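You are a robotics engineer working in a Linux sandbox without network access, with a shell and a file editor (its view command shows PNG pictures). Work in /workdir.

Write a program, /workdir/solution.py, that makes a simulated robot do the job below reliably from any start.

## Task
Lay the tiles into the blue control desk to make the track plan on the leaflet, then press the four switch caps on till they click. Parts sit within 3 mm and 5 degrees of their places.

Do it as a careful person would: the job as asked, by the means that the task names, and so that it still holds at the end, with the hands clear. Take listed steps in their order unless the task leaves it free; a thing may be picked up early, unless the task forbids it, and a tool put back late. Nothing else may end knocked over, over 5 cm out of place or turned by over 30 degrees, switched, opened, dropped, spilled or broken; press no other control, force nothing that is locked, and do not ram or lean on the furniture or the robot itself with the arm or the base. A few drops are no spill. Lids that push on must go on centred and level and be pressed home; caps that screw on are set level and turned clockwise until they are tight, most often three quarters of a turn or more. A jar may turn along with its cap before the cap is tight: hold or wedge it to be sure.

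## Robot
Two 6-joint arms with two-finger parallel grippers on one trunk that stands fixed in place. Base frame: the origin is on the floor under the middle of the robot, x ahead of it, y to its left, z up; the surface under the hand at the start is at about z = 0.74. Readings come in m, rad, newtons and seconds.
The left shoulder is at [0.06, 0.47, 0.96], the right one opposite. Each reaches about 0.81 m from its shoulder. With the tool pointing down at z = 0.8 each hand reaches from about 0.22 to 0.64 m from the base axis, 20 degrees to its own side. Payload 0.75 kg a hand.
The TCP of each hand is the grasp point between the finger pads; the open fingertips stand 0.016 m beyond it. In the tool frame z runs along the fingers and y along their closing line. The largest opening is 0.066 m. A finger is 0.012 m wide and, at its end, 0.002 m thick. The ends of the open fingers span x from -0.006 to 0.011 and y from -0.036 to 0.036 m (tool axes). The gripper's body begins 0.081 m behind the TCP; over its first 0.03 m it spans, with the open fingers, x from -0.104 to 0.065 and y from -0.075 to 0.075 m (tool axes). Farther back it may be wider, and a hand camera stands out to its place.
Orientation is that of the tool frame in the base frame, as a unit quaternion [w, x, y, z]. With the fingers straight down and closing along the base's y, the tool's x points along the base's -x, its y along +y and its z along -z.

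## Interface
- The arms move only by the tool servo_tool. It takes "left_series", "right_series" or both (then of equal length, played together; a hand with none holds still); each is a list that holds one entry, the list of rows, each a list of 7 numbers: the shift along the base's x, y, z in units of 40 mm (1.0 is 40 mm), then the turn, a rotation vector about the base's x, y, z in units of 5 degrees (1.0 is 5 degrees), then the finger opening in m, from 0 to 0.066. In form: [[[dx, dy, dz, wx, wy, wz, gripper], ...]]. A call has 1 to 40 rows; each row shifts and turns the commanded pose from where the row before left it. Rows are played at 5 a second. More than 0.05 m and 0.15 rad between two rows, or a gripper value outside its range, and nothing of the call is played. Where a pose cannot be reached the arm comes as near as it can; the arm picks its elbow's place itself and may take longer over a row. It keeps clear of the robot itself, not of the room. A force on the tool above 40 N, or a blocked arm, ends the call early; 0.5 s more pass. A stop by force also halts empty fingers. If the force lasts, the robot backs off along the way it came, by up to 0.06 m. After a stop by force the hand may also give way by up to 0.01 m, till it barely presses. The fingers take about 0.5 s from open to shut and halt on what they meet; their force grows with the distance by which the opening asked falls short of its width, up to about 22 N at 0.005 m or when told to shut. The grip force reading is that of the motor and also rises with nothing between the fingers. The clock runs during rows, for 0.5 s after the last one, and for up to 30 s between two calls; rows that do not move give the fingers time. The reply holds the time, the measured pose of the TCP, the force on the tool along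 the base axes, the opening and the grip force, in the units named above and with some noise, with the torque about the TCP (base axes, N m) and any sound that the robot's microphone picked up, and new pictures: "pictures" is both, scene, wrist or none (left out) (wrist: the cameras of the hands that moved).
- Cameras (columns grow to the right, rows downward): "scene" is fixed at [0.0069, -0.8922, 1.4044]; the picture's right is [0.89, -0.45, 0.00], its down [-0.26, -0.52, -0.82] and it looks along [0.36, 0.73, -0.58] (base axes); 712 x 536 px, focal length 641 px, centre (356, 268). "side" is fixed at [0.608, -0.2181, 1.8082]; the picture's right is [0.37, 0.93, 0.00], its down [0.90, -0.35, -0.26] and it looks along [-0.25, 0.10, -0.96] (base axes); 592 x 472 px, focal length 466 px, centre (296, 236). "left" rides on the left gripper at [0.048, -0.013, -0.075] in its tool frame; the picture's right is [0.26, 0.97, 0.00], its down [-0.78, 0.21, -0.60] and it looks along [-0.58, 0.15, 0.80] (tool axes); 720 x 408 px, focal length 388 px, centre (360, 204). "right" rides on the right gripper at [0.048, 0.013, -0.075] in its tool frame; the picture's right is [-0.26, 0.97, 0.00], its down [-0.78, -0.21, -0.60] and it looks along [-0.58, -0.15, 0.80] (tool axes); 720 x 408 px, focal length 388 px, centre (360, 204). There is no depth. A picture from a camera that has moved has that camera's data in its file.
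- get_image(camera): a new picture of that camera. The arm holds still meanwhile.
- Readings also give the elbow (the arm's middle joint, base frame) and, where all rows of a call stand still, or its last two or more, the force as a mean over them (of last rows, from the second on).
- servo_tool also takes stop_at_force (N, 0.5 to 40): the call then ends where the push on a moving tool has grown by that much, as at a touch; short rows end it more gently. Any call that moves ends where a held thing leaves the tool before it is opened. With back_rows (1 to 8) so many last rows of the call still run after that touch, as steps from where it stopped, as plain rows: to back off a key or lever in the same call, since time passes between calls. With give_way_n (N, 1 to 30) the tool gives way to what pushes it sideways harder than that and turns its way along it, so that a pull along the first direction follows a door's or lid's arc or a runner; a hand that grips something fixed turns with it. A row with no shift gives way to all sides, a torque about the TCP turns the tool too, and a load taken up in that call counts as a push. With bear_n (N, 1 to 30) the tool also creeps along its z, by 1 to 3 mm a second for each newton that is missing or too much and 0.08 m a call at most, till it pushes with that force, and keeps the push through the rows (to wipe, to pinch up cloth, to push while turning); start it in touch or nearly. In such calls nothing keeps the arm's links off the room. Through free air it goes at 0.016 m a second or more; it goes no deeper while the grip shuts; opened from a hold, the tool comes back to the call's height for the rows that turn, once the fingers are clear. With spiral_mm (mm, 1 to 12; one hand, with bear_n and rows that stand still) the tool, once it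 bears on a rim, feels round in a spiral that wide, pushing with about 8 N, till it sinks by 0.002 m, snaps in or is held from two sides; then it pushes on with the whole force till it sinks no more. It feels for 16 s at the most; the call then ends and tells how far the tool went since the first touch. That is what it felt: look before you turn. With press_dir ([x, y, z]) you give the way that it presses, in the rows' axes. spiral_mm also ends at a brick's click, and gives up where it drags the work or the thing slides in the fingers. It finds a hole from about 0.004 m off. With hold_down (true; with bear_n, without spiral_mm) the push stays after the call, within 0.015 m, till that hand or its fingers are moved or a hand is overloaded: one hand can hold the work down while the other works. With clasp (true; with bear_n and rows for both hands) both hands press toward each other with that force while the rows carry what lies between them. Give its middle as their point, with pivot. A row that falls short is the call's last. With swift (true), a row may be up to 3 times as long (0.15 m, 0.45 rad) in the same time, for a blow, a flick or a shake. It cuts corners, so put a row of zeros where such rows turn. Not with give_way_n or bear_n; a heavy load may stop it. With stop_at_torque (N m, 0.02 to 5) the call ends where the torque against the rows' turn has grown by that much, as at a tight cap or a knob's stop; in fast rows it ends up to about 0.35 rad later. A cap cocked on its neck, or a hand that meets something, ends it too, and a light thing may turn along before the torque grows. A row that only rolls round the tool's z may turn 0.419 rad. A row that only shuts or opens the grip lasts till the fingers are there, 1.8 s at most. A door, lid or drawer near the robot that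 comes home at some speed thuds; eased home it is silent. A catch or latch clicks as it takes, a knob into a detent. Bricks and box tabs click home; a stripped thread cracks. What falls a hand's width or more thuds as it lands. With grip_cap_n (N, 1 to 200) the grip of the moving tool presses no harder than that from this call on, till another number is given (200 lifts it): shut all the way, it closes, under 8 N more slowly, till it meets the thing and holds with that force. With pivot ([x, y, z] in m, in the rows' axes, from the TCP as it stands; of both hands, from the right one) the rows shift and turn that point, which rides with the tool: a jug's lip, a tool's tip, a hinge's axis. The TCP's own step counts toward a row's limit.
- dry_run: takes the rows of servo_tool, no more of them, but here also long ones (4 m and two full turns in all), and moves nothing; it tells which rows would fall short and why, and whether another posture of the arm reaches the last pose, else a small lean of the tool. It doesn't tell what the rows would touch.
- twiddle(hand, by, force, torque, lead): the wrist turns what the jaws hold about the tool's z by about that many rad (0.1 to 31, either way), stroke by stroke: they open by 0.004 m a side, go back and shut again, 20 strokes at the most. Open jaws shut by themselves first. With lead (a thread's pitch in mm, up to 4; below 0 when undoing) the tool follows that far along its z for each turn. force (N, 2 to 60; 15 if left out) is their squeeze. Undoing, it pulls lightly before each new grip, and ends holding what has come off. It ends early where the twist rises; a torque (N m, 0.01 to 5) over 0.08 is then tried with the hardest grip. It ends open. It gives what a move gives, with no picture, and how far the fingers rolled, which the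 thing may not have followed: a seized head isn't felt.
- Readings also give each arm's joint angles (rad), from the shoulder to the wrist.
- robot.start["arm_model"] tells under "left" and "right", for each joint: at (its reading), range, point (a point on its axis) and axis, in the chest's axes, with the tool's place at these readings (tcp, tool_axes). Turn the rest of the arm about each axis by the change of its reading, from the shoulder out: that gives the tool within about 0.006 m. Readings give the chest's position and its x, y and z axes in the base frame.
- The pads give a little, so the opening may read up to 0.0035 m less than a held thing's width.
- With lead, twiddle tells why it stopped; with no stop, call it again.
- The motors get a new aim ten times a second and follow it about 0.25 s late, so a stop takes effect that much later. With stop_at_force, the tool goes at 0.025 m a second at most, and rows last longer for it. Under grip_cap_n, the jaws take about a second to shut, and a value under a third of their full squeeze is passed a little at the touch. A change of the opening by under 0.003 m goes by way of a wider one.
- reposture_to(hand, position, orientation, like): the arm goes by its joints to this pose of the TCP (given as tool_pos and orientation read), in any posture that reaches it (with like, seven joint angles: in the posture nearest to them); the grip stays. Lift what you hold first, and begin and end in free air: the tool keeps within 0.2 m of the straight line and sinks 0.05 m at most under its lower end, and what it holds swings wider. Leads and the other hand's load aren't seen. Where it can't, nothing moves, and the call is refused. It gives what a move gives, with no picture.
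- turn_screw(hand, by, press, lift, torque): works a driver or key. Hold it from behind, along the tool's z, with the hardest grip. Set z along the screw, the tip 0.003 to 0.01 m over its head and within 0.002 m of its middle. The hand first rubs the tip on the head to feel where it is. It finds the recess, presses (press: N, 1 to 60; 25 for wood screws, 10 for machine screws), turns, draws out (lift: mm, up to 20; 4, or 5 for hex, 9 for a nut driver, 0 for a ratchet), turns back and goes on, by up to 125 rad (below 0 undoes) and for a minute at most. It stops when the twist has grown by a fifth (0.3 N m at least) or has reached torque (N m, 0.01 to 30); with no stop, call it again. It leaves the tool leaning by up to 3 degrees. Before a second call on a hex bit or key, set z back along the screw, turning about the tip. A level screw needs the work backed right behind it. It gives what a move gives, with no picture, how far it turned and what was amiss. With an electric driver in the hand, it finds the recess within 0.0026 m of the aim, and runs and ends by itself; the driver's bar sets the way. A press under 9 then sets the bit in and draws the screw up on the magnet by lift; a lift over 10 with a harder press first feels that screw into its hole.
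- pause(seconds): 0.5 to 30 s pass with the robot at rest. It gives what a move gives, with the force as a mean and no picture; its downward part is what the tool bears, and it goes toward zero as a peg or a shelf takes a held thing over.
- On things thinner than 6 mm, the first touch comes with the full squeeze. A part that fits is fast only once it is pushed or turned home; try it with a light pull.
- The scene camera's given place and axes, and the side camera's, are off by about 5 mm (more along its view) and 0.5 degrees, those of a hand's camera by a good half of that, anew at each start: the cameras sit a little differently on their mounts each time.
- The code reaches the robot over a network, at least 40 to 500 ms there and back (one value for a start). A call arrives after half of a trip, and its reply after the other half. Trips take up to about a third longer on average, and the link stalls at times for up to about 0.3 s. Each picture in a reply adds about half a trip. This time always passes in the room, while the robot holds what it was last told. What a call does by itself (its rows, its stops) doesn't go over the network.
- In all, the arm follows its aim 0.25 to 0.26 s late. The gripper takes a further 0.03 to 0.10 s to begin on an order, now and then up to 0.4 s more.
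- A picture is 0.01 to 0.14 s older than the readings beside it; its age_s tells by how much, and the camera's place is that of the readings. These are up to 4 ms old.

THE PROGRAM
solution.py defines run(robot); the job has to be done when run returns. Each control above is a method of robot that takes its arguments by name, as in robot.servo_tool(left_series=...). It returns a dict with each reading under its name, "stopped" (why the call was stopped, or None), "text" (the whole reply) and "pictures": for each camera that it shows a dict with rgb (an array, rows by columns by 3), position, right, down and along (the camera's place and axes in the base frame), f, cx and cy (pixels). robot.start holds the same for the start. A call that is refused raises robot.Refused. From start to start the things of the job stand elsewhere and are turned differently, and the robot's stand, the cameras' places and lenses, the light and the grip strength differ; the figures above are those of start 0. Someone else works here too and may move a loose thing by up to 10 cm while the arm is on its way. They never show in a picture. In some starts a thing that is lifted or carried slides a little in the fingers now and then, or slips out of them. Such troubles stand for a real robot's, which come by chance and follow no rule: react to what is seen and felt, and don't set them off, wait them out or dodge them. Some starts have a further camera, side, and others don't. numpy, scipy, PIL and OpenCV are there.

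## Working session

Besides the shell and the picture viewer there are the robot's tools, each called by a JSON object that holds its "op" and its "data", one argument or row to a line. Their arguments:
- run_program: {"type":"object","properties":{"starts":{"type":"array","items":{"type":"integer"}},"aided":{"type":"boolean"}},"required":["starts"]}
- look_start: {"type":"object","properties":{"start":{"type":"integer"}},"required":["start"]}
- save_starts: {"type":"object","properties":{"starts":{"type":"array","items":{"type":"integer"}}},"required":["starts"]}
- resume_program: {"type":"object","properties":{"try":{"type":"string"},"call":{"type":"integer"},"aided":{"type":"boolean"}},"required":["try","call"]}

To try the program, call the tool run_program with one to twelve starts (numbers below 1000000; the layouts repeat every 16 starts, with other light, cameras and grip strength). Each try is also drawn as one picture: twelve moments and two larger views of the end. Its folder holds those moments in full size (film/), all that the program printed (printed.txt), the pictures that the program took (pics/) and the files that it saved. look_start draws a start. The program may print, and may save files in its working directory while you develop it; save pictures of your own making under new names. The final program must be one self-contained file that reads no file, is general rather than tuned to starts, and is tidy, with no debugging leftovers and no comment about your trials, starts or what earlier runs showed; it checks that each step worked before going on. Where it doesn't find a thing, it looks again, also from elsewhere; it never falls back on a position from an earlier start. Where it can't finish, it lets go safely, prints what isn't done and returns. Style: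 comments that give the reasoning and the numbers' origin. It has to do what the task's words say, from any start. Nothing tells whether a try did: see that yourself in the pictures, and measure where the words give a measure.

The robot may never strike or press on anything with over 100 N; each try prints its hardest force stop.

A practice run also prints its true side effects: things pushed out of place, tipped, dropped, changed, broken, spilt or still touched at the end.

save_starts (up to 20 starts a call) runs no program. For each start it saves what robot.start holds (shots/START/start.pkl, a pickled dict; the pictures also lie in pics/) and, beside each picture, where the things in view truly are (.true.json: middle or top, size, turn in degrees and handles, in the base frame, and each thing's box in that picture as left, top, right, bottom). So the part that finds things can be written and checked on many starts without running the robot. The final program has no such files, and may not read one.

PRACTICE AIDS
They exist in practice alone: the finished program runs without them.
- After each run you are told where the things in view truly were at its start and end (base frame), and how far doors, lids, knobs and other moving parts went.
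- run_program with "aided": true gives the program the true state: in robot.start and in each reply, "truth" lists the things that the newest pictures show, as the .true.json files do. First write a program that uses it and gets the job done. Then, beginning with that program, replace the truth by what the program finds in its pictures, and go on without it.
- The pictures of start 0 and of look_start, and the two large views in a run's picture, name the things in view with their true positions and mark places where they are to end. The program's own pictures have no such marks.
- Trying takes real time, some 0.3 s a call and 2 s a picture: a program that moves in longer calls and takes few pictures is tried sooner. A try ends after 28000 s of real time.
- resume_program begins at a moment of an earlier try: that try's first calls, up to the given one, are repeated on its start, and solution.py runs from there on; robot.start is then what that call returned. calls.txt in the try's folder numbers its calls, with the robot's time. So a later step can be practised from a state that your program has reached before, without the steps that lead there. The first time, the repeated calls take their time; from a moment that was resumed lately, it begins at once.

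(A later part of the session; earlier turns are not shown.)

{"op": "run_program", "data": {
  "starts": [2002,2005,2006,2007,2008,2009,2010,2011,2012,2013,2014,2015]
}}

```text
start 2002: the program ran to its end; ended at 969 s after 575 calls; force stops 0; side effects: none; picture: runs/020_start2002/film.png
truly, at the start (base frame, m): buffer stop tile middle [0.261, -0.117, 0.751], turned -1.0 degrees; platform tile middle [0.438, 0.123, 0.751], turned -105.0 degrees; curve tile middle [0.489, -0.474, 0.751], turned 137.0 degrees; engine shed tile middle [0.619, 0.217, 0.751], turned 149.0 degrees; signal tile middle [0.285, 0.021, 0.751], turned 122.0 degrees; points tile middle [0.533, -0.279, 0.751], turned 26.0 degrees; points tile middle [0.445, 0.191, 0.751], turned -176.0 degrees; mirrored points tile middle [0.358, -0.226, 0.751], turned 119.0 degrees; blank tile middle [0.64, -0.342, 0.751], turned 76.0 degrees; curve tile middle [0.493, 0.258, 0.751], turned 85.0 degrees; straight tile middle [0.352, 0.175, 0.751], turned 81.0 degrees; turntable tile middle [0.256, -0.287, 0.751], turned 166.0 degrees; black switch cap middle [0.296, 0.126, 0.748], turned -90.0 degrees; black switch cap middle [0.349, -0.321, 0.748], turned -178.0 degrees; black switch cap middle [0.483, -0.336, 0.748], turned -92.0 degrees; green switch cap middle [0.548, -0.093, 0.748], turned 124.0 degrees
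truly, at the end (base frame, m): buffer stop tile middle [0.481, 0.014, 0.765], turned 90.0 degrees; platform tile middle [0.481, -0.032, 0.765], turned -90.0 degrees; curve tile middle [0.481, -0.078, 0.765], turned 0.0 degrees; engine shed tile middle [0.481, -0.124, 0.765], turned 0.0 degrees; signal tile middle [0.435, 0.014, 0.765], turned -90.0 degrees; points tile middle [0.435, -0.032, 0.765], turned -90.0 degrees; points tile middle [0.435, -0.078, 0.765], turned 90.0 degrees; mirrored points tile middle [0.435, -0.124, 0.765], turned -90.0 degrees; blank tile middle [0.389, 0.014, 0.765], turned 0.0 degrees; curve tile middle [0.389, -0.032, 0.765], turned -180.0 degrees; straight tile middle [0.389, -0.078, 0.765], turned 90.0 degrees; turntable tile middle [0.389, -0.124, 0.765], turned -90.0 degrees; black switch cap middle [0.435, -0.124, 0.785], turned -45.0 degrees; black switch cap middle [0.435, -0.078, 0.785], turned 152.0 degrees; black switch cap middle [0.435, -0.032, 0.785], turned -91.0 degrees; green switch cap middle [0.389, -0.124, 0.785], turned 138.0 degrees
The tiles are laid and the four caps have clicked on.

start 2005: the program ran to its end; ended at 983 s after 634 calls; force stops 0; side effects: none; picture: runs/020_start2005/film.png
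truly, at the start (base frame, m): buffer stop tile middle [0.557, -0.469, 0.751], turned -15.0 degrees; platform tile middle [0.549, 0.213, 0.751], turned -23.0 degrees; curve tile middle [0.549, -0.548, 0.751], turned -90.0 degrees; engine shed tile middle [0.423, 0.211, 0.751], turned -25.0 degrees; signal tile middle [0.321, -0.1, 0.751], turned -105.0 degrees; points tile middle [0.467, -0.377, 0.751], turned -89.0 degrees; points tile middle [0.546, 0.061, 0.751], turned 119.0 degrees; mirrored points tile middle [0.334, -0.181, 0.751], turned -63.0 degrees; blank tile middle [0.676, -0.44, 0.751], turned 16.0 degrees; curve tile middle [0.409, 0.123, 0.751], turned -114.0 degrees; straight tile middle [0.285, -0.021, 0.751], turned -86.0 degrees; turntable tile middle [0.556, -0.291, 0.751], turned 16.0 degrees; black switch cap middle [0.486, 0.044, 0.748], turned -127.0 degrees; black switch cap middle [0.329, -0.247, 0.748], turned 159.0 degrees; black switch cap middle [0.42, -0.443, 0.748], turned -13.0 degrees; green switch cap middle [0.554, 0.123, 0.748], turned -125.0 degrees
truly, at the end (base frame, m): buffer stop tile middle [0.531, -0.036, 0.765], turned 90.0 degrees; platform tile middle [0.531, -0.082, 0.765], turned -90.0 degrees; curve tile middle [0.531, -0.128, 0.765], turned 0.0 degrees; engine shed tile middle [0.531, -0.174, 0.765], turned 0.0 degrees; signal tile middle [0.485, -0.036, 0.765], turned -90.0 degrees; points tile middle [0.485, -0.082, 0.765], turned -90.0 degrees; points tile middle [0.485, -0.128, 0.765], turned 90.0 degrees; mirrored points tile middle [0.485, -0.174, 0.765], turned -90.0 degrees; blank tile middle [0.439, -0.036, 0.765], turned 0.0 degrees; curve tile middle [0.439, -0.082, 0.765], turned 180.0 degrees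; straight tile middle [0.439, -0.128, 0.765], turned -91.0 degrees; turntable tile middle [0.439, -0.174, 0.765], turned -90.0 degrees; black switch cap middle [0.485, -0.174, 0.785], turned 173.0 degrees; black switch cap middle [0.485, -0.082, 0.785], turned 24.0 degrees; black switch cap middle [0.485, -0.128, 0.785], turned -35.0 degrees; green switch cap middle [0.439, -0.174, 0.785], turned 71.0 degrees
The tiles are laid and the four caps have clicked on.

start 2006: the program ran to its end; ended at 1311 s after 659 calls; force stops 0; side effects: none; picture: runs/020_start2006/film.png
truly, at the start (base frame, m): buffer stop tile middle [0.447, -0.209, 0.751], turned 167.0 degrees; platform tile middle [0.544, 0.099, 0.751], turned -20.0 degrees; curve tile middle [0.328, -0.096, 0.751], turned -91.0 degrees; engine shed tile middle [0.315, 0.194, 0.751], turned 120.0 degrees; signal tile middle [0.306, 0.016, 0.751], turned -165.0 degrees; points tile middle [0.583, -0.216, 0.751], turned -109.0 degrees; points tile middle [0.582, 0.239, 0.751], turned 176.0 degrees; mirrored points tile middle [0.288, -0.298, 0.751], turned -27.0 degrees; blank tile middle [0.342, -0.402, 0.751], turned -66.0 degrees; curve tile middle [0.486, 0.182, 0.751], turned -90.0 degrees; straight tile middle [0.441, 0.268, 0.751], turned -1.0 degrees; turntable tile middle [0.605, -0.314, 0.751], turned -18.0 degrees; black switch cap middle [0.72, 0.284, 0.748], turned 2.0 degrees; black switch cap middle [0.635, -0.375, 0.748], turned -117.0 degrees; black switch cap middle [0.605, -0.046, 0.748], turned 7.0 degrees; green switch cap middle [0.446, 0.089, 0.748], turned 156.0 degrees
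truly, at the end (base frame, m): buffer stop tile middle [0.531, 0.014, 0.765], turned 90.0 degrees; platform tile middle [0.531, -0.032, 0.765], turned -90.0 degrees; curve tile middle [0.531, -0.078, 0.765], turned 0.0 degrees; engine shed tile middle [0.532, -0.124, 0.765], turned 0.0 degrees; signal tile middle [0.485, 0.014, 0.765], turned -90.0 degrees; points tile middle [0.485, -0.032, 0.765], turned -90.0 degrees; points tile middle [0.485, -0.078, 0.765], turned 90.0 degrees; mirrored points tile middle [0.485, -0.124, 0.765], turned -90.0 degrees; blank tile middle [0.439, 0.014, 0.765], turned -180.0 degrees; curve tile middle [0.44, -0.032, 0.765], turned -180.0 degrees; straight tile middle [0.439, -0.078, 0.765], turned 90.0 degrees; turntable tile middle [0.439, -0.124, 0.765], turned -90.0 degrees; black switch cap middle [0.485, -0.078, 0.785], turned -44.0 degrees; black switch cap middle [0.485, -0.032, 0.785], turned -12.0 degrees; black switch cap middle [0.486, -0.124, 0.785], turned 63.0 degrees; green switch cap middle [0.44, -0.124, 0.785], turned -157.0 degrees
The tiles are laid and the four caps have clicked on.

start 2007: the program ran to its end; ended at 965 s after 565 calls; force stops 0; side effects: none; picture: runs/020_start2007/film.png
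truly, at the start (base frame, m): buffer stop tile middle [0.272, -0.132, 0.751], turned 108.0 degrees; platform tile middle [0.661, 0.345, 0.751], turned 42.0 degrees; curve tile middle [0.584, -0.283, 0.751], turned 110.0 degrees; engine shed tile middle [0.666, 0.243, 0.751], turned 146.0 degrees; signal tile middle [0.445, -0.195, 0.751], turned 147.0 degrees; points tile middle [0.662, -0.353, 0.751], turned 30.0 degrees; points tile middle [0.448, 0.237, 0.751], turned 174.0 degrees; mirrored points tile middle [0.262, -0.041, 0.751], turned -130.0 degrees; blank tile middle [0.423, -0.32, 0.751], turned 27.0 degrees; curve tile middle [0.379, 0.161, 0.751], turned 24.0 degrees; straight tile middle [0.242, 0.241, 0.751], turned 158.0 degrees; turntable tile middle [0.485, -0.433, 0.751], turned -93.0 degrees; black switch cap middle [0.53, 0.25, 0.748], turned -92.0 degrees; black switch cap middle [0.312, -0.399, 0.748], turned -26.0 degrees; black switch cap middle [0.273, -0.22, 0.748], turned 67.0 degrees; green switch cap middle [0.234, 0.067, 0.748], turned -104.0 degrees
truly, at the end (base frame, m): buffer stop tile middle [0.481, 0.064, 0.765], turned 90.0 degrees; platform tile middle [0.481, 0.018, 0.765], turned -90.0 degrees; curve tile middle [0.481, -0.028, 0.765], turned 0.0 degrees; engine shed tile middle [0.481, -0.074, 0.765], turned 0.0 degrees; signal tile middle [0.435, 0.064, 0.765], turned -90.0 degrees; points tile middle [0.435, -0.028, 0.765], turned 90.0 degrees; points tile middle [0.435, 0.018, 0.765], turned -90.0 degrees; mirrored points tile middle [0.435, -0.074, 0.765], turned -90.0 degrees; blank tile middle [0.389, 0.064, 0.765], turned 90.0 degrees; curve tile middle [0.389, 0.018, 0.765], turned -180.0 degrees; straight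 tile middle [0.389, -0.028, 0.765], turned -90.0 degrees; turntable tile middle [0.389, -0.074, 0.765], turned -90.0 degrees; black switch cap middle [0.435, -0.074, 0.785], turned -65.0 degrees; black switch cap middle [0.435, 0.018, 0.785], turned 169.0 degrees; black switch cap middle [0.435, -0.028, 0.785], turned -23.0 degrees; green switch cap middle [0.389, -0.074, 0.785], turned -142.0 degrees
The tiles are laid and the four caps have clicked on.

start 2008: the program ran to its end; ended at 1177 s after 585 calls; force stops 0; side effects: none; picture: runs/020_start2008/film.png
truly, at the start (base frame, m): buffer stop tile middle [0.344, -0.442, 0.751], turned 111.0 degrees; platform tile middle [0.541, 0.037, 0.751], turned 58.0 degrees; curve tile middle [0.6, -0.413, 0.751], turned 86.0 degrees; engine shed tile middle [0.522, 0.134, 0.751], turned 49.0 degrees; signal tile middle [0.284, -0.328, 0.751], turned -30.0 degrees; points tile middle [0.454, -0.366, 0.751], turned 41.0 degrees; points tile middle [0.319, -0.091, 0.751], turned 111.0 degrees; mirrored points tile middle [0.303, -0.245, 0.751], turned -86.0 degrees; blank tile middle [0.712, -0.398, 0.751], turned 4.0 degrees; curve tile middle [0.442, 0.021, 0.751], turned 80.0 degrees; straight tile middle [0.321, 0.046, 0.751], turned -113.0 degrees; turntable tile middle [0.403, -0.514, 0.751], turned 99.0 degrees; black switch cap middle [0.63, 0.16, 0.748], turned 22.0 degrees; black switch cap middle [0.497, -0.539, 0.748], turned -45.0 degrees; black switch cap middle [0.522, -0.473, 0.748], turned -14.0 degrees; green switch cap middle [0.336, 0.138, 0.748], turned -62.0 degrees
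truly, at the end (base frame, m): buffer stop tile middle [0.531, -0.086, 0.765], turned 90.0 degrees; platform tile middle [0.531, -0.132, 0.765], turned -90.0 degrees; curve tile middle [0.531, -0.178, 0.765], turned 0.0 degrees; engine shed tile middle [0.531, -0.224, 0.765], turned 0.0 degrees; signal tile middle [0.485, -0.085, 0.765], turned -90.0 degrees; points tile middle [0.485, -0.132, 0.765], turned -90.0 degrees; points tile middle [0.485, -0.178, 0.765], turned 90.0 degrees; mirrored points tile middle [0.485, -0.224, 0.765], turned -90.0 degrees; blank tile middle [0.439, -0.085, 0.765], turned 0.0 degrees; curve tile middle [0.439, -0.132, 0.765], turned 180.0 degrees; straight tile middle [0.439, -0.178, 0.765], turned -90.0 degrees; turntable tile middle [0.439, -0.223, 0.765], turned -90.0 degrees; black switch cap middle [0.485, -0.224, 0.785], turned -82.0 degrees; black switch cap middle [0.485, -0.132, 0.785], turned -120.0 degrees; black switch cap middle [0.485, -0.178, 0.785], turned 150.0 degrees; green switch cap middle [0.439, -0.224, 0.785], turned 88.0 degrees
The tiles are laid and the four caps have clicked on.

start 2009: the program ran to its end; ended at 899 s after 575 calls; force stops 0; side effects: none; picture: runs/020_start2009/film.png
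truly, at the start (base frame, m): buffer stop tile middle [0.245, -0.199, 0.751], turned -151.0 degrees; platform tile middle [0.423, 0.0, 0.751], turned -176.0 degrees; curve tile middle [0.485, -0.528, 0.751], turned -14.0 degrees; engine shed tile middle [0.459, 0.082, 0.751], turned -72.0 degrees; signal tile middle [0.233, 0.022, 0.751], turned -169.0 degrees; points tile middle [0.301, -0.468, 0.751], turned -126.0 degrees; points tile middle [0.425, 0.162, 0.751], turned 1.0 degrees; mirrored points tile middle [0.389, -0.407, 0.751], turned 81.0 degrees; blank tile middle [0.412, -0.322, 0.751], turned -63.0 degrees; curve tile middle [0.251, -0.129, 0.751], turned -87.0 degrees; straight tile middle [0.327, 0.105, 0.751], turned 18.0 degrees; turntable tile middle [0.334, -0.331, 0.751], turned -36.0 degrees; black switch cap middle [0.502, -0.041, 0.748], turned -20.0 degrees; black switch cap middle [0.459, -0.466, 0.748], turned -103.0 degrees; black switch cap middle [0.198, -0.274, 0.748], turned -58.0 degrees; green switch cap middle [0.392, 0.095, 0.748], turned -86.0 degrees
truly, at the end (base frame, m): buffer stop tile middle [0.431, -0.086, 0.765], turned 90.0 degrees; platform tile middle [0.431, -0.132, 0.765], turned -90.0 degrees; curve tile middle [0.431, -0.178, 0.765], turned 0.0 degrees; engine shed tile middle [0.431, -0.224, 0.765], turned 0.0 degrees; signal tile middle [0.385, -0.086, 0.765], turned -90.0 degrees; points tile middle [0.385, -0.132, 0.765], turned -90.0 degrees; points tile middle [0.385, -0.178, 0.765], turned 90.0 degrees; mirrored points tile middle [0.385, -0.224, 0.765], turned -90.0 degrees; blank tile middle [0.339, -0.086, 0.765], turned 0.0 degrees; curve tile middle [0.339, -0.132, 0.765], turned 180.0 degrees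; straight tile middle [0.339, -0.178, 0.765], turned 90.0 degrees; turntable tile middle [0.339, -0.224, 0.765], turned -90.0 degrees; black switch cap middle [0.385, -0.178, 0.785], turned 114.0 degrees; black switch cap middle [0.385, -0.132, 0.785], turned -58.0 degrees; black switch cap middle [0.385, -0.224, 0.785], turned 92.0 degrees; green switch cap middle [0.339, -0.224, 0.785], turned 18.0 degrees
The tiles are laid and the four caps have clicked on.

start 2010: the program ran to its end; ended at 1298 s after 648 calls; force stops 0; side effects: none; picture: runs/020_start2010/film.png
truly, at the start (base frame, m): buffer stop tile middle [0.377, -0.394, 0.751], turned -155.0 degrees; platform tile middle [0.463, 0.128, 0.751], turned -139.0 degrees; curve tile middle [0.329, -0.484, 0.751], turned 68.0 degrees; engine shed tile middle [0.673, 0.24, 0.751], turned -93.0 degrees; signal tile middle [0.294, -0.107, 0.751], turned 169.0 degrees; points tile middle [0.252, -0.274, 0.751], turned -41.0 degrees; points tile middle [0.617, 0.169, 0.751], turned -128.0 degrees; mirrored points tile middle [0.389, -0.287, 0.751], turned 80.0 degrees; blank tile middle [0.5, -0.273, 0.751], turned -33.0 degrees; curve tile middle [0.292, 0.131, 0.751], turned 104.0 degrees; straight tile middle [0.365, 0.046, 0.751], turned 0.0 degrees; turntable tile middle [0.303, -0.187, 0.751], turned -172.0 degrees; black switch cap middle [0.371, 0.105, 0.748], turned -96.0 degrees; black switch cap middle [0.627, -0.408, 0.748], turned -7.0 degrees; black switch cap middle [0.473, -0.565, 0.748], turned -81.0 degrees; green switch cap middle [0.55, 0.12, 0.748], turned -99.0 degrees
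truly, at the end (base frame, m): buffer stop tile middle [0.481, -0.036, 0.765], turned 90.0 degrees; platform tile middle [0.481, -0.082, 0.765], turned -90.0 degrees; curve tile middle [0.481, -0.128, 0.765], turned 0.0 degrees; engine shed tile middle [0.481, -0.174, 0.765], turned 0.0 degrees; signal tile middle [0.435, -0.036, 0.765], turned -90.0 degrees; points tile middle [0.435, -0.082, 0.765], turned -90.0 degrees; points tile middle [0.435, -0.128, 0.765], turned 90.0 degrees; mirrored points tile middle [0.435, -0.174, 0.765], turned -90.0 degrees; blank tile middle [0.389, -0.036, 0.765], turned 0.0 degrees; curve tile middle [0.389, -0.082, 0.765], turned 180.0 degrees; straight tile middle [0.389, -0.128, 0.765], turned 90.0 degrees; turntable tile middle [0.389, -0.174, 0.765], turned -90.0 degrees; black switch cap middle [0.435, -0.128, 0.785], turned -20.0 degrees; black switch cap middle [0.435, -0.174, 0.785], turned -79.0 degrees; black switch cap middle [0.435, -0.082, 0.785], turned 160.0 degrees; green switch cap middle [0.389, -0.174, 0.785], turned -107.0 degrees
The tiles are laid and the four caps have clicked on.

start 2011: the program ran to its end; ended at 1111 s after 678 calls; force stops 0; side effects: none; picture: runs/020_start2011/film.png
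truly, at the start (base frame, m): buffer stop tile middle [0.257, -0.264, 0.751], turned 11.0 degrees; platform tile middle [0.493, 0.051, 0.751], turned 105.0 degrees; curve tile middle [0.443, -0.386, 0.751], turned 87.0 degrees; engine shed tile middle [0.467, 0.184, 0.751], turned -119.0 degrees; signal tile middle [0.278, -0.093, 0.751], turned 175.0 degrees; points tile middle [0.511, -0.553, 0.751], turned 3.0 degrees; points tile middle [0.652, 0.219, 0.751], turned -124.0 degrees; mirrored points tile middle [0.282, -0.165, 0.751], turned -115.0 degrees; blank tile middle [0.58, -0.413, 0.751], turned -99.0 degrees; curve tile middle [0.362, 0.19, 0.751], turned 64.0 degrees; straight tile middle [0.347, 0.075, 0.751], turned -38.0 degrees; turntable tile middle [0.457, -0.459, 0.751], turned 52.0 degrees; black switch cap middle [0.621, 0.122, 0.748], turned -15.0 degrees; black switch cap middle [0.618, -0.473, 0.748], turned -93.0 degrees; black switch cap middle [0.553, -0.152, 0.748], turned 3.0 degrees; green switch cap middle [0.41, 0.083, 0.748], turned 13.0 degrees
truly, at the end (base frame, m): buffer stop tile middle [0.481, -0.036, 0.765], turned 90.0 degrees; platform tile middle [0.481, -0.082, 0.765], turned -90.0 degrees; curve tile middle [0.481, -0.128, 0.765], turned 0.0 degrees; engine shed tile middle [0.481, -0.174, 0.765], turned 0.0 degrees; signal tile middle [0.435, -0.036, 0.765], turned -90.0 degrees; points tile middle [0.435, -0.082, 0.765], turned -90.0 degrees; points tile middle [0.435, -0.128, 0.765], turned 90.0 degrees; mirrored points tile middle [0.435, -0.174, 0.765], turned -90.0 degrees; blank tile middle [0.389, -0.036, 0.765], turned 0.0 degrees; curve tile middle [0.389, -0.082, 0.765], turned 180.0 degrees; straight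 tile middle [0.389, -0.128, 0.765], turned -90.0 degrees; turntable tile middle [0.389, -0.174, 0.765], turned -90.0 degrees; black switch cap middle [0.435, -0.174, 0.785], turned -30.0 degrees; black switch cap middle [0.435, -0.128, 0.785], turned -114.0 degrees; black switch cap middle [0.435, -0.082, 0.785], turned 3.0 degrees; green switch cap middle [0.389, -0.174, 0.785], turned -32.0 degrees
The tiles are laid and the four caps have clicked on.

start 2012: the program ran to its end; ended at 989 s after 602 calls; force stops 0; side effects: none; picture: runs/020_start2012/film.png
truly, at the start (base frame, m): buffer stop tile middle [0.626, -0.327, 0.751], turned -157.0 degrees; platform tile middle [0.374, 0.161, 0.751], turned 163.0 degrees; curve tile middle [0.269, -0.276, 0.751], turned 94.0 degrees; engine shed tile middle [0.519, 0.204, 0.751], turned -177.0 degrees; signal tile middle [0.239, 0.035, 0.751], turned 177.0 degrees; points tile middle [0.471, -0.297, 0.751], turned 71.0 degrees; points tile middle [0.689, 0.318, 0.751], turned -58.0 degrees; mirrored points tile middle [0.31, 0.255, 0.751], turned 168.0 degrees; blank tile middle [0.336, -0.202, 0.751], turned -82.0 degrees; curve tile middle [0.483, 0.308, 0.751], turned 20.0 degrees; straight tile middle [0.264, 0.125, 0.751], turned 109.0 degrees; turntable tile middle [0.397, -0.397, 0.751], turned 39.0 degrees; black switch cap middle [0.436, 0.245, 0.748], turned -81.0 degrees; black switch cap middle [0.449, -0.173, 0.748], turned -85.0 degrees; black switch cap middle [0.546, -0.282, 0.748], turned -126.0 degrees; green switch cap middle [0.553, 0.024, 0.748], turned -164.0 degrees
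truly, at the end (base frame, m): buffer stop tile middle [0.481, 0.064, 0.765], turned 90.0 degrees; platform tile middle [0.481, 0.018, 0.765], turned -90.0 degrees; curve tile middle [0.481, -0.028, 0.765], turned 0.0 degrees; engine shed tile middle [0.481, -0.074, 0.765], turned 0.0 degrees; signal tile middle [0.435, 0.064, 0.765], turned -90.0 degrees; points tile middle [0.435, 0.018, 0.765], turned -90.0 degrees; points tile middle [0.435, -0.028, 0.765], turned 90.0 degrees; mirrored points tile middle [0.435, -0.074, 0.765], turned -90.0 degrees; blank tile middle [0.389, 0.064, 0.765], turned 90.0 degrees; curve tile middle [0.389, 0.018, 0.765], turned 180.0 degrees; straight tile middle [0.389, -0.028, 0.765], turned -90.0 degrees; turntable tile middle [0.389, -0.074, 0.765], turned -90.0 degrees; black switch cap middle [0.435, 0.018, 0.785], turned -19.0 degrees; black switch cap middle [0.435, -0.074, 0.785], turned -61.0 degrees; black switch cap middle [0.435, -0.028, 0.785], turned 160.0 degrees; green switch cap middle [0.389, -0.074, 0.785], turned -163.0 degrees
The tiles are laid and the four caps have clicked on.

start 2013: the program ran to its end; ended at 995 s after 562 calls; force stops 0; side effects: none; picture: runs/020_start2013/film.png
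truly, at the start (base frame, m): buffer stop tile middle [0.385, -0.25, 0.751], turned -107.0 degrees; platform tile middle [0.361, 0.115, 0.751], turned -134.0 degrees; curve tile middle [0.29, -0.231, 0.751], turned 177.0 degrees; engine shed tile middle [0.456, 0.243, 0.751], turned 59.0 degrees; signal tile middle [0.233, 0.006, 0.751], turned 31.0 degrees; points tile middle [0.465, -0.255, 0.751], turned -80.0 degrees; points tile middle [0.483, 0.099, 0.751], turned -1.0 degrees; mirrored points tile middle [0.223, -0.091, 0.751], turned 70.0 degrees; blank tile middle [0.669, -0.35, 0.751], turned -144.0 degrees; curve tile middle [0.561, 0.223, 0.751], turned -131.0 degrees; straight tile middle [0.312, 0.199, 0.751], turned -139.0 degrees; turntable tile middle [0.351, -0.376, 0.751], turned 102.0 degrees; black switch cap middle [0.264, 0.133, 0.748], turned 112.0 degrees; black switch cap middle [0.609, -0.325, 0.748], turned 173.0 degrees; black switch cap middle [0.435, -0.341, 0.748], turned 79.0 degrees; green switch cap middle [0.379, 0.198, 0.748], turned 55.0 degrees
truly, at the end (base frame, m): buffer stop tile middle [0.431, 0.014, 0.765], turned 90.0 degrees; platform tile middle [0.431, -0.032, 0.765], turned -90.0 degrees; curve tile middle [0.431, -0.078, 0.765], turned 0.0 degrees; engine shed tile middle [0.431, -0.124, 0.765], turned 0.0 degrees; signal tile middle [0.385, 0.014, 0.765], turned -90.0 degrees; points tile middle [0.385, -0.032, 0.765], turned -90.0 degrees; points tile middle [0.385, -0.078, 0.765], turned 90.0 degrees; mirrored points tile middle [0.385, -0.124, 0.765], turned -90.0 degrees; blank tile middle [0.339, 0.014, 0.765], turned 180.0 degrees; curve tile middle [0.339, -0.032, 0.765], turned 180.0 degrees;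 straight tile middle [0.339, -0.078, 0.765], turned -90.0 degrees; turntable tile middle [0.339, -0.124, 0.765], turned -90.0 degrees; black switch cap middle [0.385, -0.124, 0.785], turned -81.0 degrees; black switch cap middle [0.385, -0.078, 0.785], turned 144.0 degrees; black switch cap middle [0.385, -0.032, 0.785], turned -25.0 degrees; green switch cap middle [0.339, -0.124, 0.785], turned 175.0 degrees
The tiles are laid and the four caps have clicked on.

start 2014: the program ran to its end; ended at 1123 s after 691 calls; force stops 0; side effects: none; picture: runs/020_start2014/film.png
truly, at the start (base frame, m): buffer stop tile middle [0.355, -0.272, 0.751], turned -134.0 degrees; platform tile middle [0.425, 0.204, 0.751], turned 167.0 degrees; curve tile middle [0.522, -0.336, 0.751], turned 140.0 degrees; engine shed tile middle [0.589, 0.159, 0.751], turned -88.0 degrees; signal tile middle [0.309, 0.041, 0.751], turned 172.0 degrees; points tile middle [0.316, -0.347, 0.751], turned -180.0 degrees; points tile middle [0.559, 0.237, 0.751], turned 20.0 degrees; mirrored points tile middle [0.318, -0.156, 0.751], turned -130.0 degrees; blank tile middle [0.6, -0.333, 0.751], turned -62.0 degrees; curve tile middle [0.492, 0.221, 0.751], turned -180.0 degrees; straight tile middle [0.417, 0.118, 0.751], turned -100.0 degrees; turntable tile middle [0.434, -0.442, 0.751], turned -129.0 degrees; black switch cap middle [0.655, 0.258, 0.748], turned 87.0 degrees; black switch cap middle [0.569, -0.264, 0.748], turned 78.0 degrees; black switch cap middle [0.599, -0.172, 0.748], turned -67.0 degrees; green switch cap middle [0.454, 0.285, 0.748], turned -159.0 degrees
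truly, at the end (base frame, m): buffer stop tile middle [0.531, 0.014, 0.765], turned 90.0 degrees; platform tile middle [0.531, -0.032, 0.765], turned -90.0 degrees; curve tile middle [0.531, -0.078, 0.765], turned 0.0 degrees; engine shed tile middle [0.531, -0.124, 0.765], turned 0.0 degrees; signal tile middle [0.485, 0.014, 0.765], turned -90.0 degrees; points tile middle [0.485, -0.032, 0.765], turned -90.0 degrees; points tile middle [0.486, -0.078, 0.765], turned 90.0 degrees; mirrored points tile middle [0.485, -0.124, 0.765], turned -90.0 degrees; blank tile middle [0.439, 0.014, 0.765], turned -90.0 degrees; curve tile middle [0.439, -0.032, 0.765], turned -180.0 degrees; straight tile middle [0.439, -0.078, 0.765], turned -90.0 degrees; turntable tile middle [0.439, -0.124, 0.765], turned -90.0 degrees; black switch cap middle [0.485, -0.124, 0.785], turned 160.0 degrees; black switch cap middle [0.485, -0.032, 0.785], turned 64.0 degrees; black switch cap middle [0.485, -0.078, 0.785], turned 39.0 degrees; green switch cap middle [0.439, -0.124, 0.785], turned 66.0 degrees
The tiles are laid and the four caps have clicked on.

start 2015: the program ran to its end; ended at 1165 s after 603 calls; force stops 0; side effects: none; picture: runs/020_start2015/film.png
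truly, at the start (base frame, m): buffer stop tile middle [0.498, -0.323, 0.751], turned 141.0 degrees; platform tile middle [0.591, 0.256, 0.751], turned -106.0 degrees; curve tile middle [0.325, -0.504, 0.751], turned 1.0 degrees; engine shed tile middle [0.43, 0.06, 0.751], turned 85.0 degrees; signal tile middle [0.375, 0.13, 0.751], turned 104.0 degrees; points tile middle [0.37, -0.258, 0.751], turned -89.0 degrees; points tile middle [0.285, 0.163, 0.751], turned 104.0 degrees; mirrored points tile middle [0.237, -0.304, 0.751], turned -144.0 degrees; blank tile middle [0.693, -0.444, 0.751], turned -122.0 degrees; curve tile middle [0.308, 0.052, 0.751], turned 171.0 degrees; straight tile middle [0.491, 0.215, 0.751], turned -3.0 degrees; turntable tile middle [0.607, -0.375, 0.751], turned 19.0 degrees; black switch cap middle [0.494, 0.07, 0.748], turned -110.0 degrees; black switch cap middle [0.584, -0.489, 0.748], turned 107.0 degrees; black switch cap middle [0.296, -0.11, 0.748], turned 166.0 degrees; green switch cap middle [0.681, 0.159, 0.748], turned 63.0 degrees
truly, at the end (base frame, m): buffer stop tile middle [0.481, -0.036, 0.765], turned 90.0 degrees; platform tile middle [0.481, -0.082, 0.765], turned -90.0 degrees; curve tile middle [0.481, -0.128, 0.765], turned 1.0 degrees; engine shed tile middle [0.481, -0.174, 0.765], turned 0.0 degrees; signal tile middle [0.435, -0.036, 0.765], turned -90.0 degrees; points tile middle [0.435, -0.082, 0.765], turned -90.0 degrees; points tile middle [0.435, -0.128, 0.765], turned 90.0 degrees; mirrored points tile middle [0.435, -0.174, 0.765], turned -90.0 degrees; blank tile middle [0.389, -0.036, 0.765], turned -90.0 degrees; curve tile middle [0.389, -0.082, 0.765], turned 180.0 degrees; straight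 tile middle [0.389, -0.128, 0.765], turned -90.0 degrees; turntable tile middle [0.389, -0.174, 0.765], turned -90.0 degrees; black switch cap middle [0.435, -0.174, 0.785], turned -123.0 degrees; black switch cap middle [0.435, -0.128, 0.785], turned 33.0 degrees; black switch cap middle [0.435, -0.082, 0.785], turned -57.0 degrees; green switch cap middle [0.389, -0.174, 0.785], turned 32.0 degrees
The tiles are laid and the four caps have clicked on.
```

```bash
cd /workdir && md5sum solution.py && wc -l solution.py && ls runs | tail -15 && for d in runs/020_*; do echo "== $d"; wc -l $d/calls.txt; cat $d/printed.txt | tail -5; grep -ciE "left the tool|thud" $d/calls.txt; done
```

```text
7a5ac8f12d35da4b8ad4e7e97294e545  solution.py
2077 solution.py
019_start42
019_start46
019_start47
020_start2002
020_start2005
020_start2006
020_start2007
020_start2008
020_start2009
020_start2010
020_start2011
020_start2012
020_start2013
020_start2014
020_start2015
== runs/020_start2002
575 runs/020_start2002/calls.txt
The tiles are laid and the four caps have clicked on.
0
== runs/020_start2005
634 runs/020_start2005/calls.txt
The tiles are laid and the four caps have clicked on.
0
== runs/020_start2006
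659 runs/020_start2006/calls.txt
The tiles are laid and the four caps have clicked on.
0
== runs/020_start2007
565 runs/020_start2007/calls.txt
The tiles are laid and the four caps have clicked on.
0
== runs/020_start2008
585 runs/020_start2008/calls.txt
The tiles are laid and the four caps have clicked on.
0
== runs/020_start2009
575 runs/020_start2009/calls.txt
The tiles are laid and the four caps have clicked on.
0
== runs/020_start2010
648 runs/020_start2010/calls.txt
The tiles are laid and the four caps have clicked on.
0
== runs/020_start2011
678 runs/020_start2011/calls.txt
The tiles are laid and the four caps have clicked on.
0
== runs/020_start2012
602 runs/020_start2012/calls.txt
The tiles are laid and the four caps have clicked on.
0
== runs/020_start2013
562 runs/020_start2013/calls.txt
The tiles are laid and the four caps have clicked on.
0
== runs/020_start2014
691 runs/020_start2014/calls.txt
The tiles are laid and the four caps have clicked on.
0
== runs/020_start2015
603 runs/020_start2015/calls.txt
The tiles are laid and the four caps have clicked on.
0
```

```bash
cd /workdir && sed -n 1,140p solution.py
```

```text
"""Lay twelve tiles into the control desk and press the four switch caps on.

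The arms' readings are several degrees off, so the hand cameras calibrate them:
every picture of the desk, of a loose part or of the fingers refines one model of
joint offsets and camera mounts.  Each part is then measured where it lies, measured
again in the fingers, set into its place and checked there in a picture.

Lengths are in metres and angles in radians.  A pose is a 4 x 4 matrix; unless told
otherwise it maps a thing's own frame into the base frame.  The frame of a part or of
the desk lies in the middle of its top face, with z up.
"""
import contextlib
import functools
import itertools
import math
import re

import cv2
import numpy as np
from numpy.lib.stride_tricks import sliding_window_view
from scipy.spatial.transform import Rotation

MM = 0.001
DEG = math.pi / 180
UP = np.array([0.0, 0.0, 1.0])
HANDS = ("left", "right")
TABLE_Z = 0.74                      # given in the task

# Sizes of the kit, measured in close pictures of the hand cameras.
PITCH = 46 * MM                     # from pocket to pocket
POCKET_HALF = 18.5 * MM             # a tile's foot has 0.5 mm of play and a 2 mm chamfer
POCKET_DEPTH = 12 * MM
DESK_HALF = np.array([106.0, 83.0]) * MM
DESK_TOP = TABLE_Z + 26 * MM
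PIN_HEIGHT = 20 * MM                # of the switches' pins over the desk
TILE_HALF = 22.5 * MM
TILE_HEIGHT = 22 * MM
TILE_SEAT = 10.5 * MM               # a laid tile's top over the desk; its wide head stays outside
CAP_RADIUS = 10 * MM
CAP_DISC = 6.12 * MM                # radius of the grey disc on a cap's top
CAP_HEIGHT = 16 * MM
CAP_SEAT = 27 * MM                  # a pressed cap's top over the desk

# The leaflet's plan in the order of its steps: back, middle and front row, each from
# left to right.  The desk's x runs to the right and its y away from the yellow strip.
# Each entry is a tile's kind and how many quarter turns it lies from PRINTS.
PLAN = (
    (("buffer stop", 2), ("platform", 0), ("curve", 1), ("engine shed", 1)),
    (("signal", 0), ("points", 0), ("points", 2), ("mirrored points", 0)),
    (("blank", 0), ("curve", 3), ("straight", 0), ("turntable", 0)),
)
CAP_PLAN = (("black cap", 1, 1), ("black cap", 1, 2), ("black cap", 1, 3), ("green cap", 2, 3))


# ---------------------------------------------------------------- poses

def rot_y(angle):
    c, s = math.cos(angle), math.sin(angle)
    return np.array([[c, 0, s], [0, 1, 0], [-s, 0, c]])


def rot_z(angle):
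    c, s = math.cos(angle), math.sin(angle)
    return np.array([[c, -s, 0], [s, c, 0], [0, 0, 1]])


def make_pose(rotation=None, position=(0, 0, 0)):
    pose = np.eye(4)
    if rotation is not None:
        pose[:3, :3] = rotation
    pose[:3, 3] = position
    return pose


def level_pose(x, y, z, yaw=0.0):
    return make_pose(rot_z(yaw), (x, y, z))


def invert(pose):
    return make_pose(pose[:3, :3].T, -pose[:3, :3].T @ pose[:3, 3])


def apply(pose, points):
    return np.asarray(points) @ pose[:3, :3].T + pose[:3, 3]


def shifted(pose, shift):
    return make_pose(pose[:3, :3], pose[:3, 3] + shift)


def from_vector(vector):
    """The pose of six numbers: a shift and a rotation vector."""
    return make_pose(cv2.Rodrigues(np.array(vector[3:6], float))[0], vector[:3])


def to_vector(pose):
    return np.r_[pose[:3, 3], Rotation.from_matrix(pose[:3, :3]).as_rotvec()]


def yaw_of(pose):
    return math.atan2(pose[1, 0] - pose[0, 1], pose[0, 0] + pose[1, 1])


def tilt_of(pose):
    return math.acos(np.clip(pose[2, 2], -1, 1))


def wrap(angle, period=2 * math.pi):
    return (angle + period / 2) % period - period / 2


def apart(a, b):
    """How far two poses lie from each other, seen from above."""
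    return math.hypot(*(a[:2, 3] - b[:2, 3]))


def turn_between(a, b):
    return np.linalg.norm(to_vector(invert(a) @ b)[3:])


def adjoint(pose):
    """Carries a small motion (shift, turn) from the pose's own frame into its parent's."""
    rotation = pose[:3, :3]
    x, y, z = pose[:3, 3]
    matrix = np.zeros((6, 6))
    matrix[:3, :3] = matrix[3:, 3:] = rotation
    matrix[:3, 3:] = np.array([[0, -z, y], [z, 0, -x], [-y, x, 0]]) @ rotation
    return matrix


# ---------------------------------------------------------------- kinematics

class Chain:
    """One arm: waist, shoulder, elbow and a wrist whose three axes meet in a point.

    Angles are counted as on the right arm; three of the left arm's axes are mirrored.
    """

    def __init__(self, start, hand):
        model = start["arm_model"][hand]
```

```bash
cd /workdir; head -20 runs/020_start2014/calls.txt; ls runs/020_start2014
```

```text
1 3.6 s servo_tool
2 4.4 s servo_tool
3 7.0 s servo_tool
4 7.8 s servo_tool
5 11.2 s servo_tool
6 11.9 s servo_tool
7 18.6 s servo_tool
8 19.4 s servo_tool
9 28.3 s servo_tool
10 30.5 s servo_tool
11 31.2 s servo_tool
12 34.2 s servo_tool
13 35.0 s servo_tool
14 38.4 s servo_tool
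15 39.2 s servo_tool
16 46.4 s servo_tool
17 47.2 s servo_tool
18 53.5 s servo_tool
19 54.2 s servo_tool
20 56.9 s servo_tool
calls.txt
film
film.png
pics
printed.txt
solution.py
```

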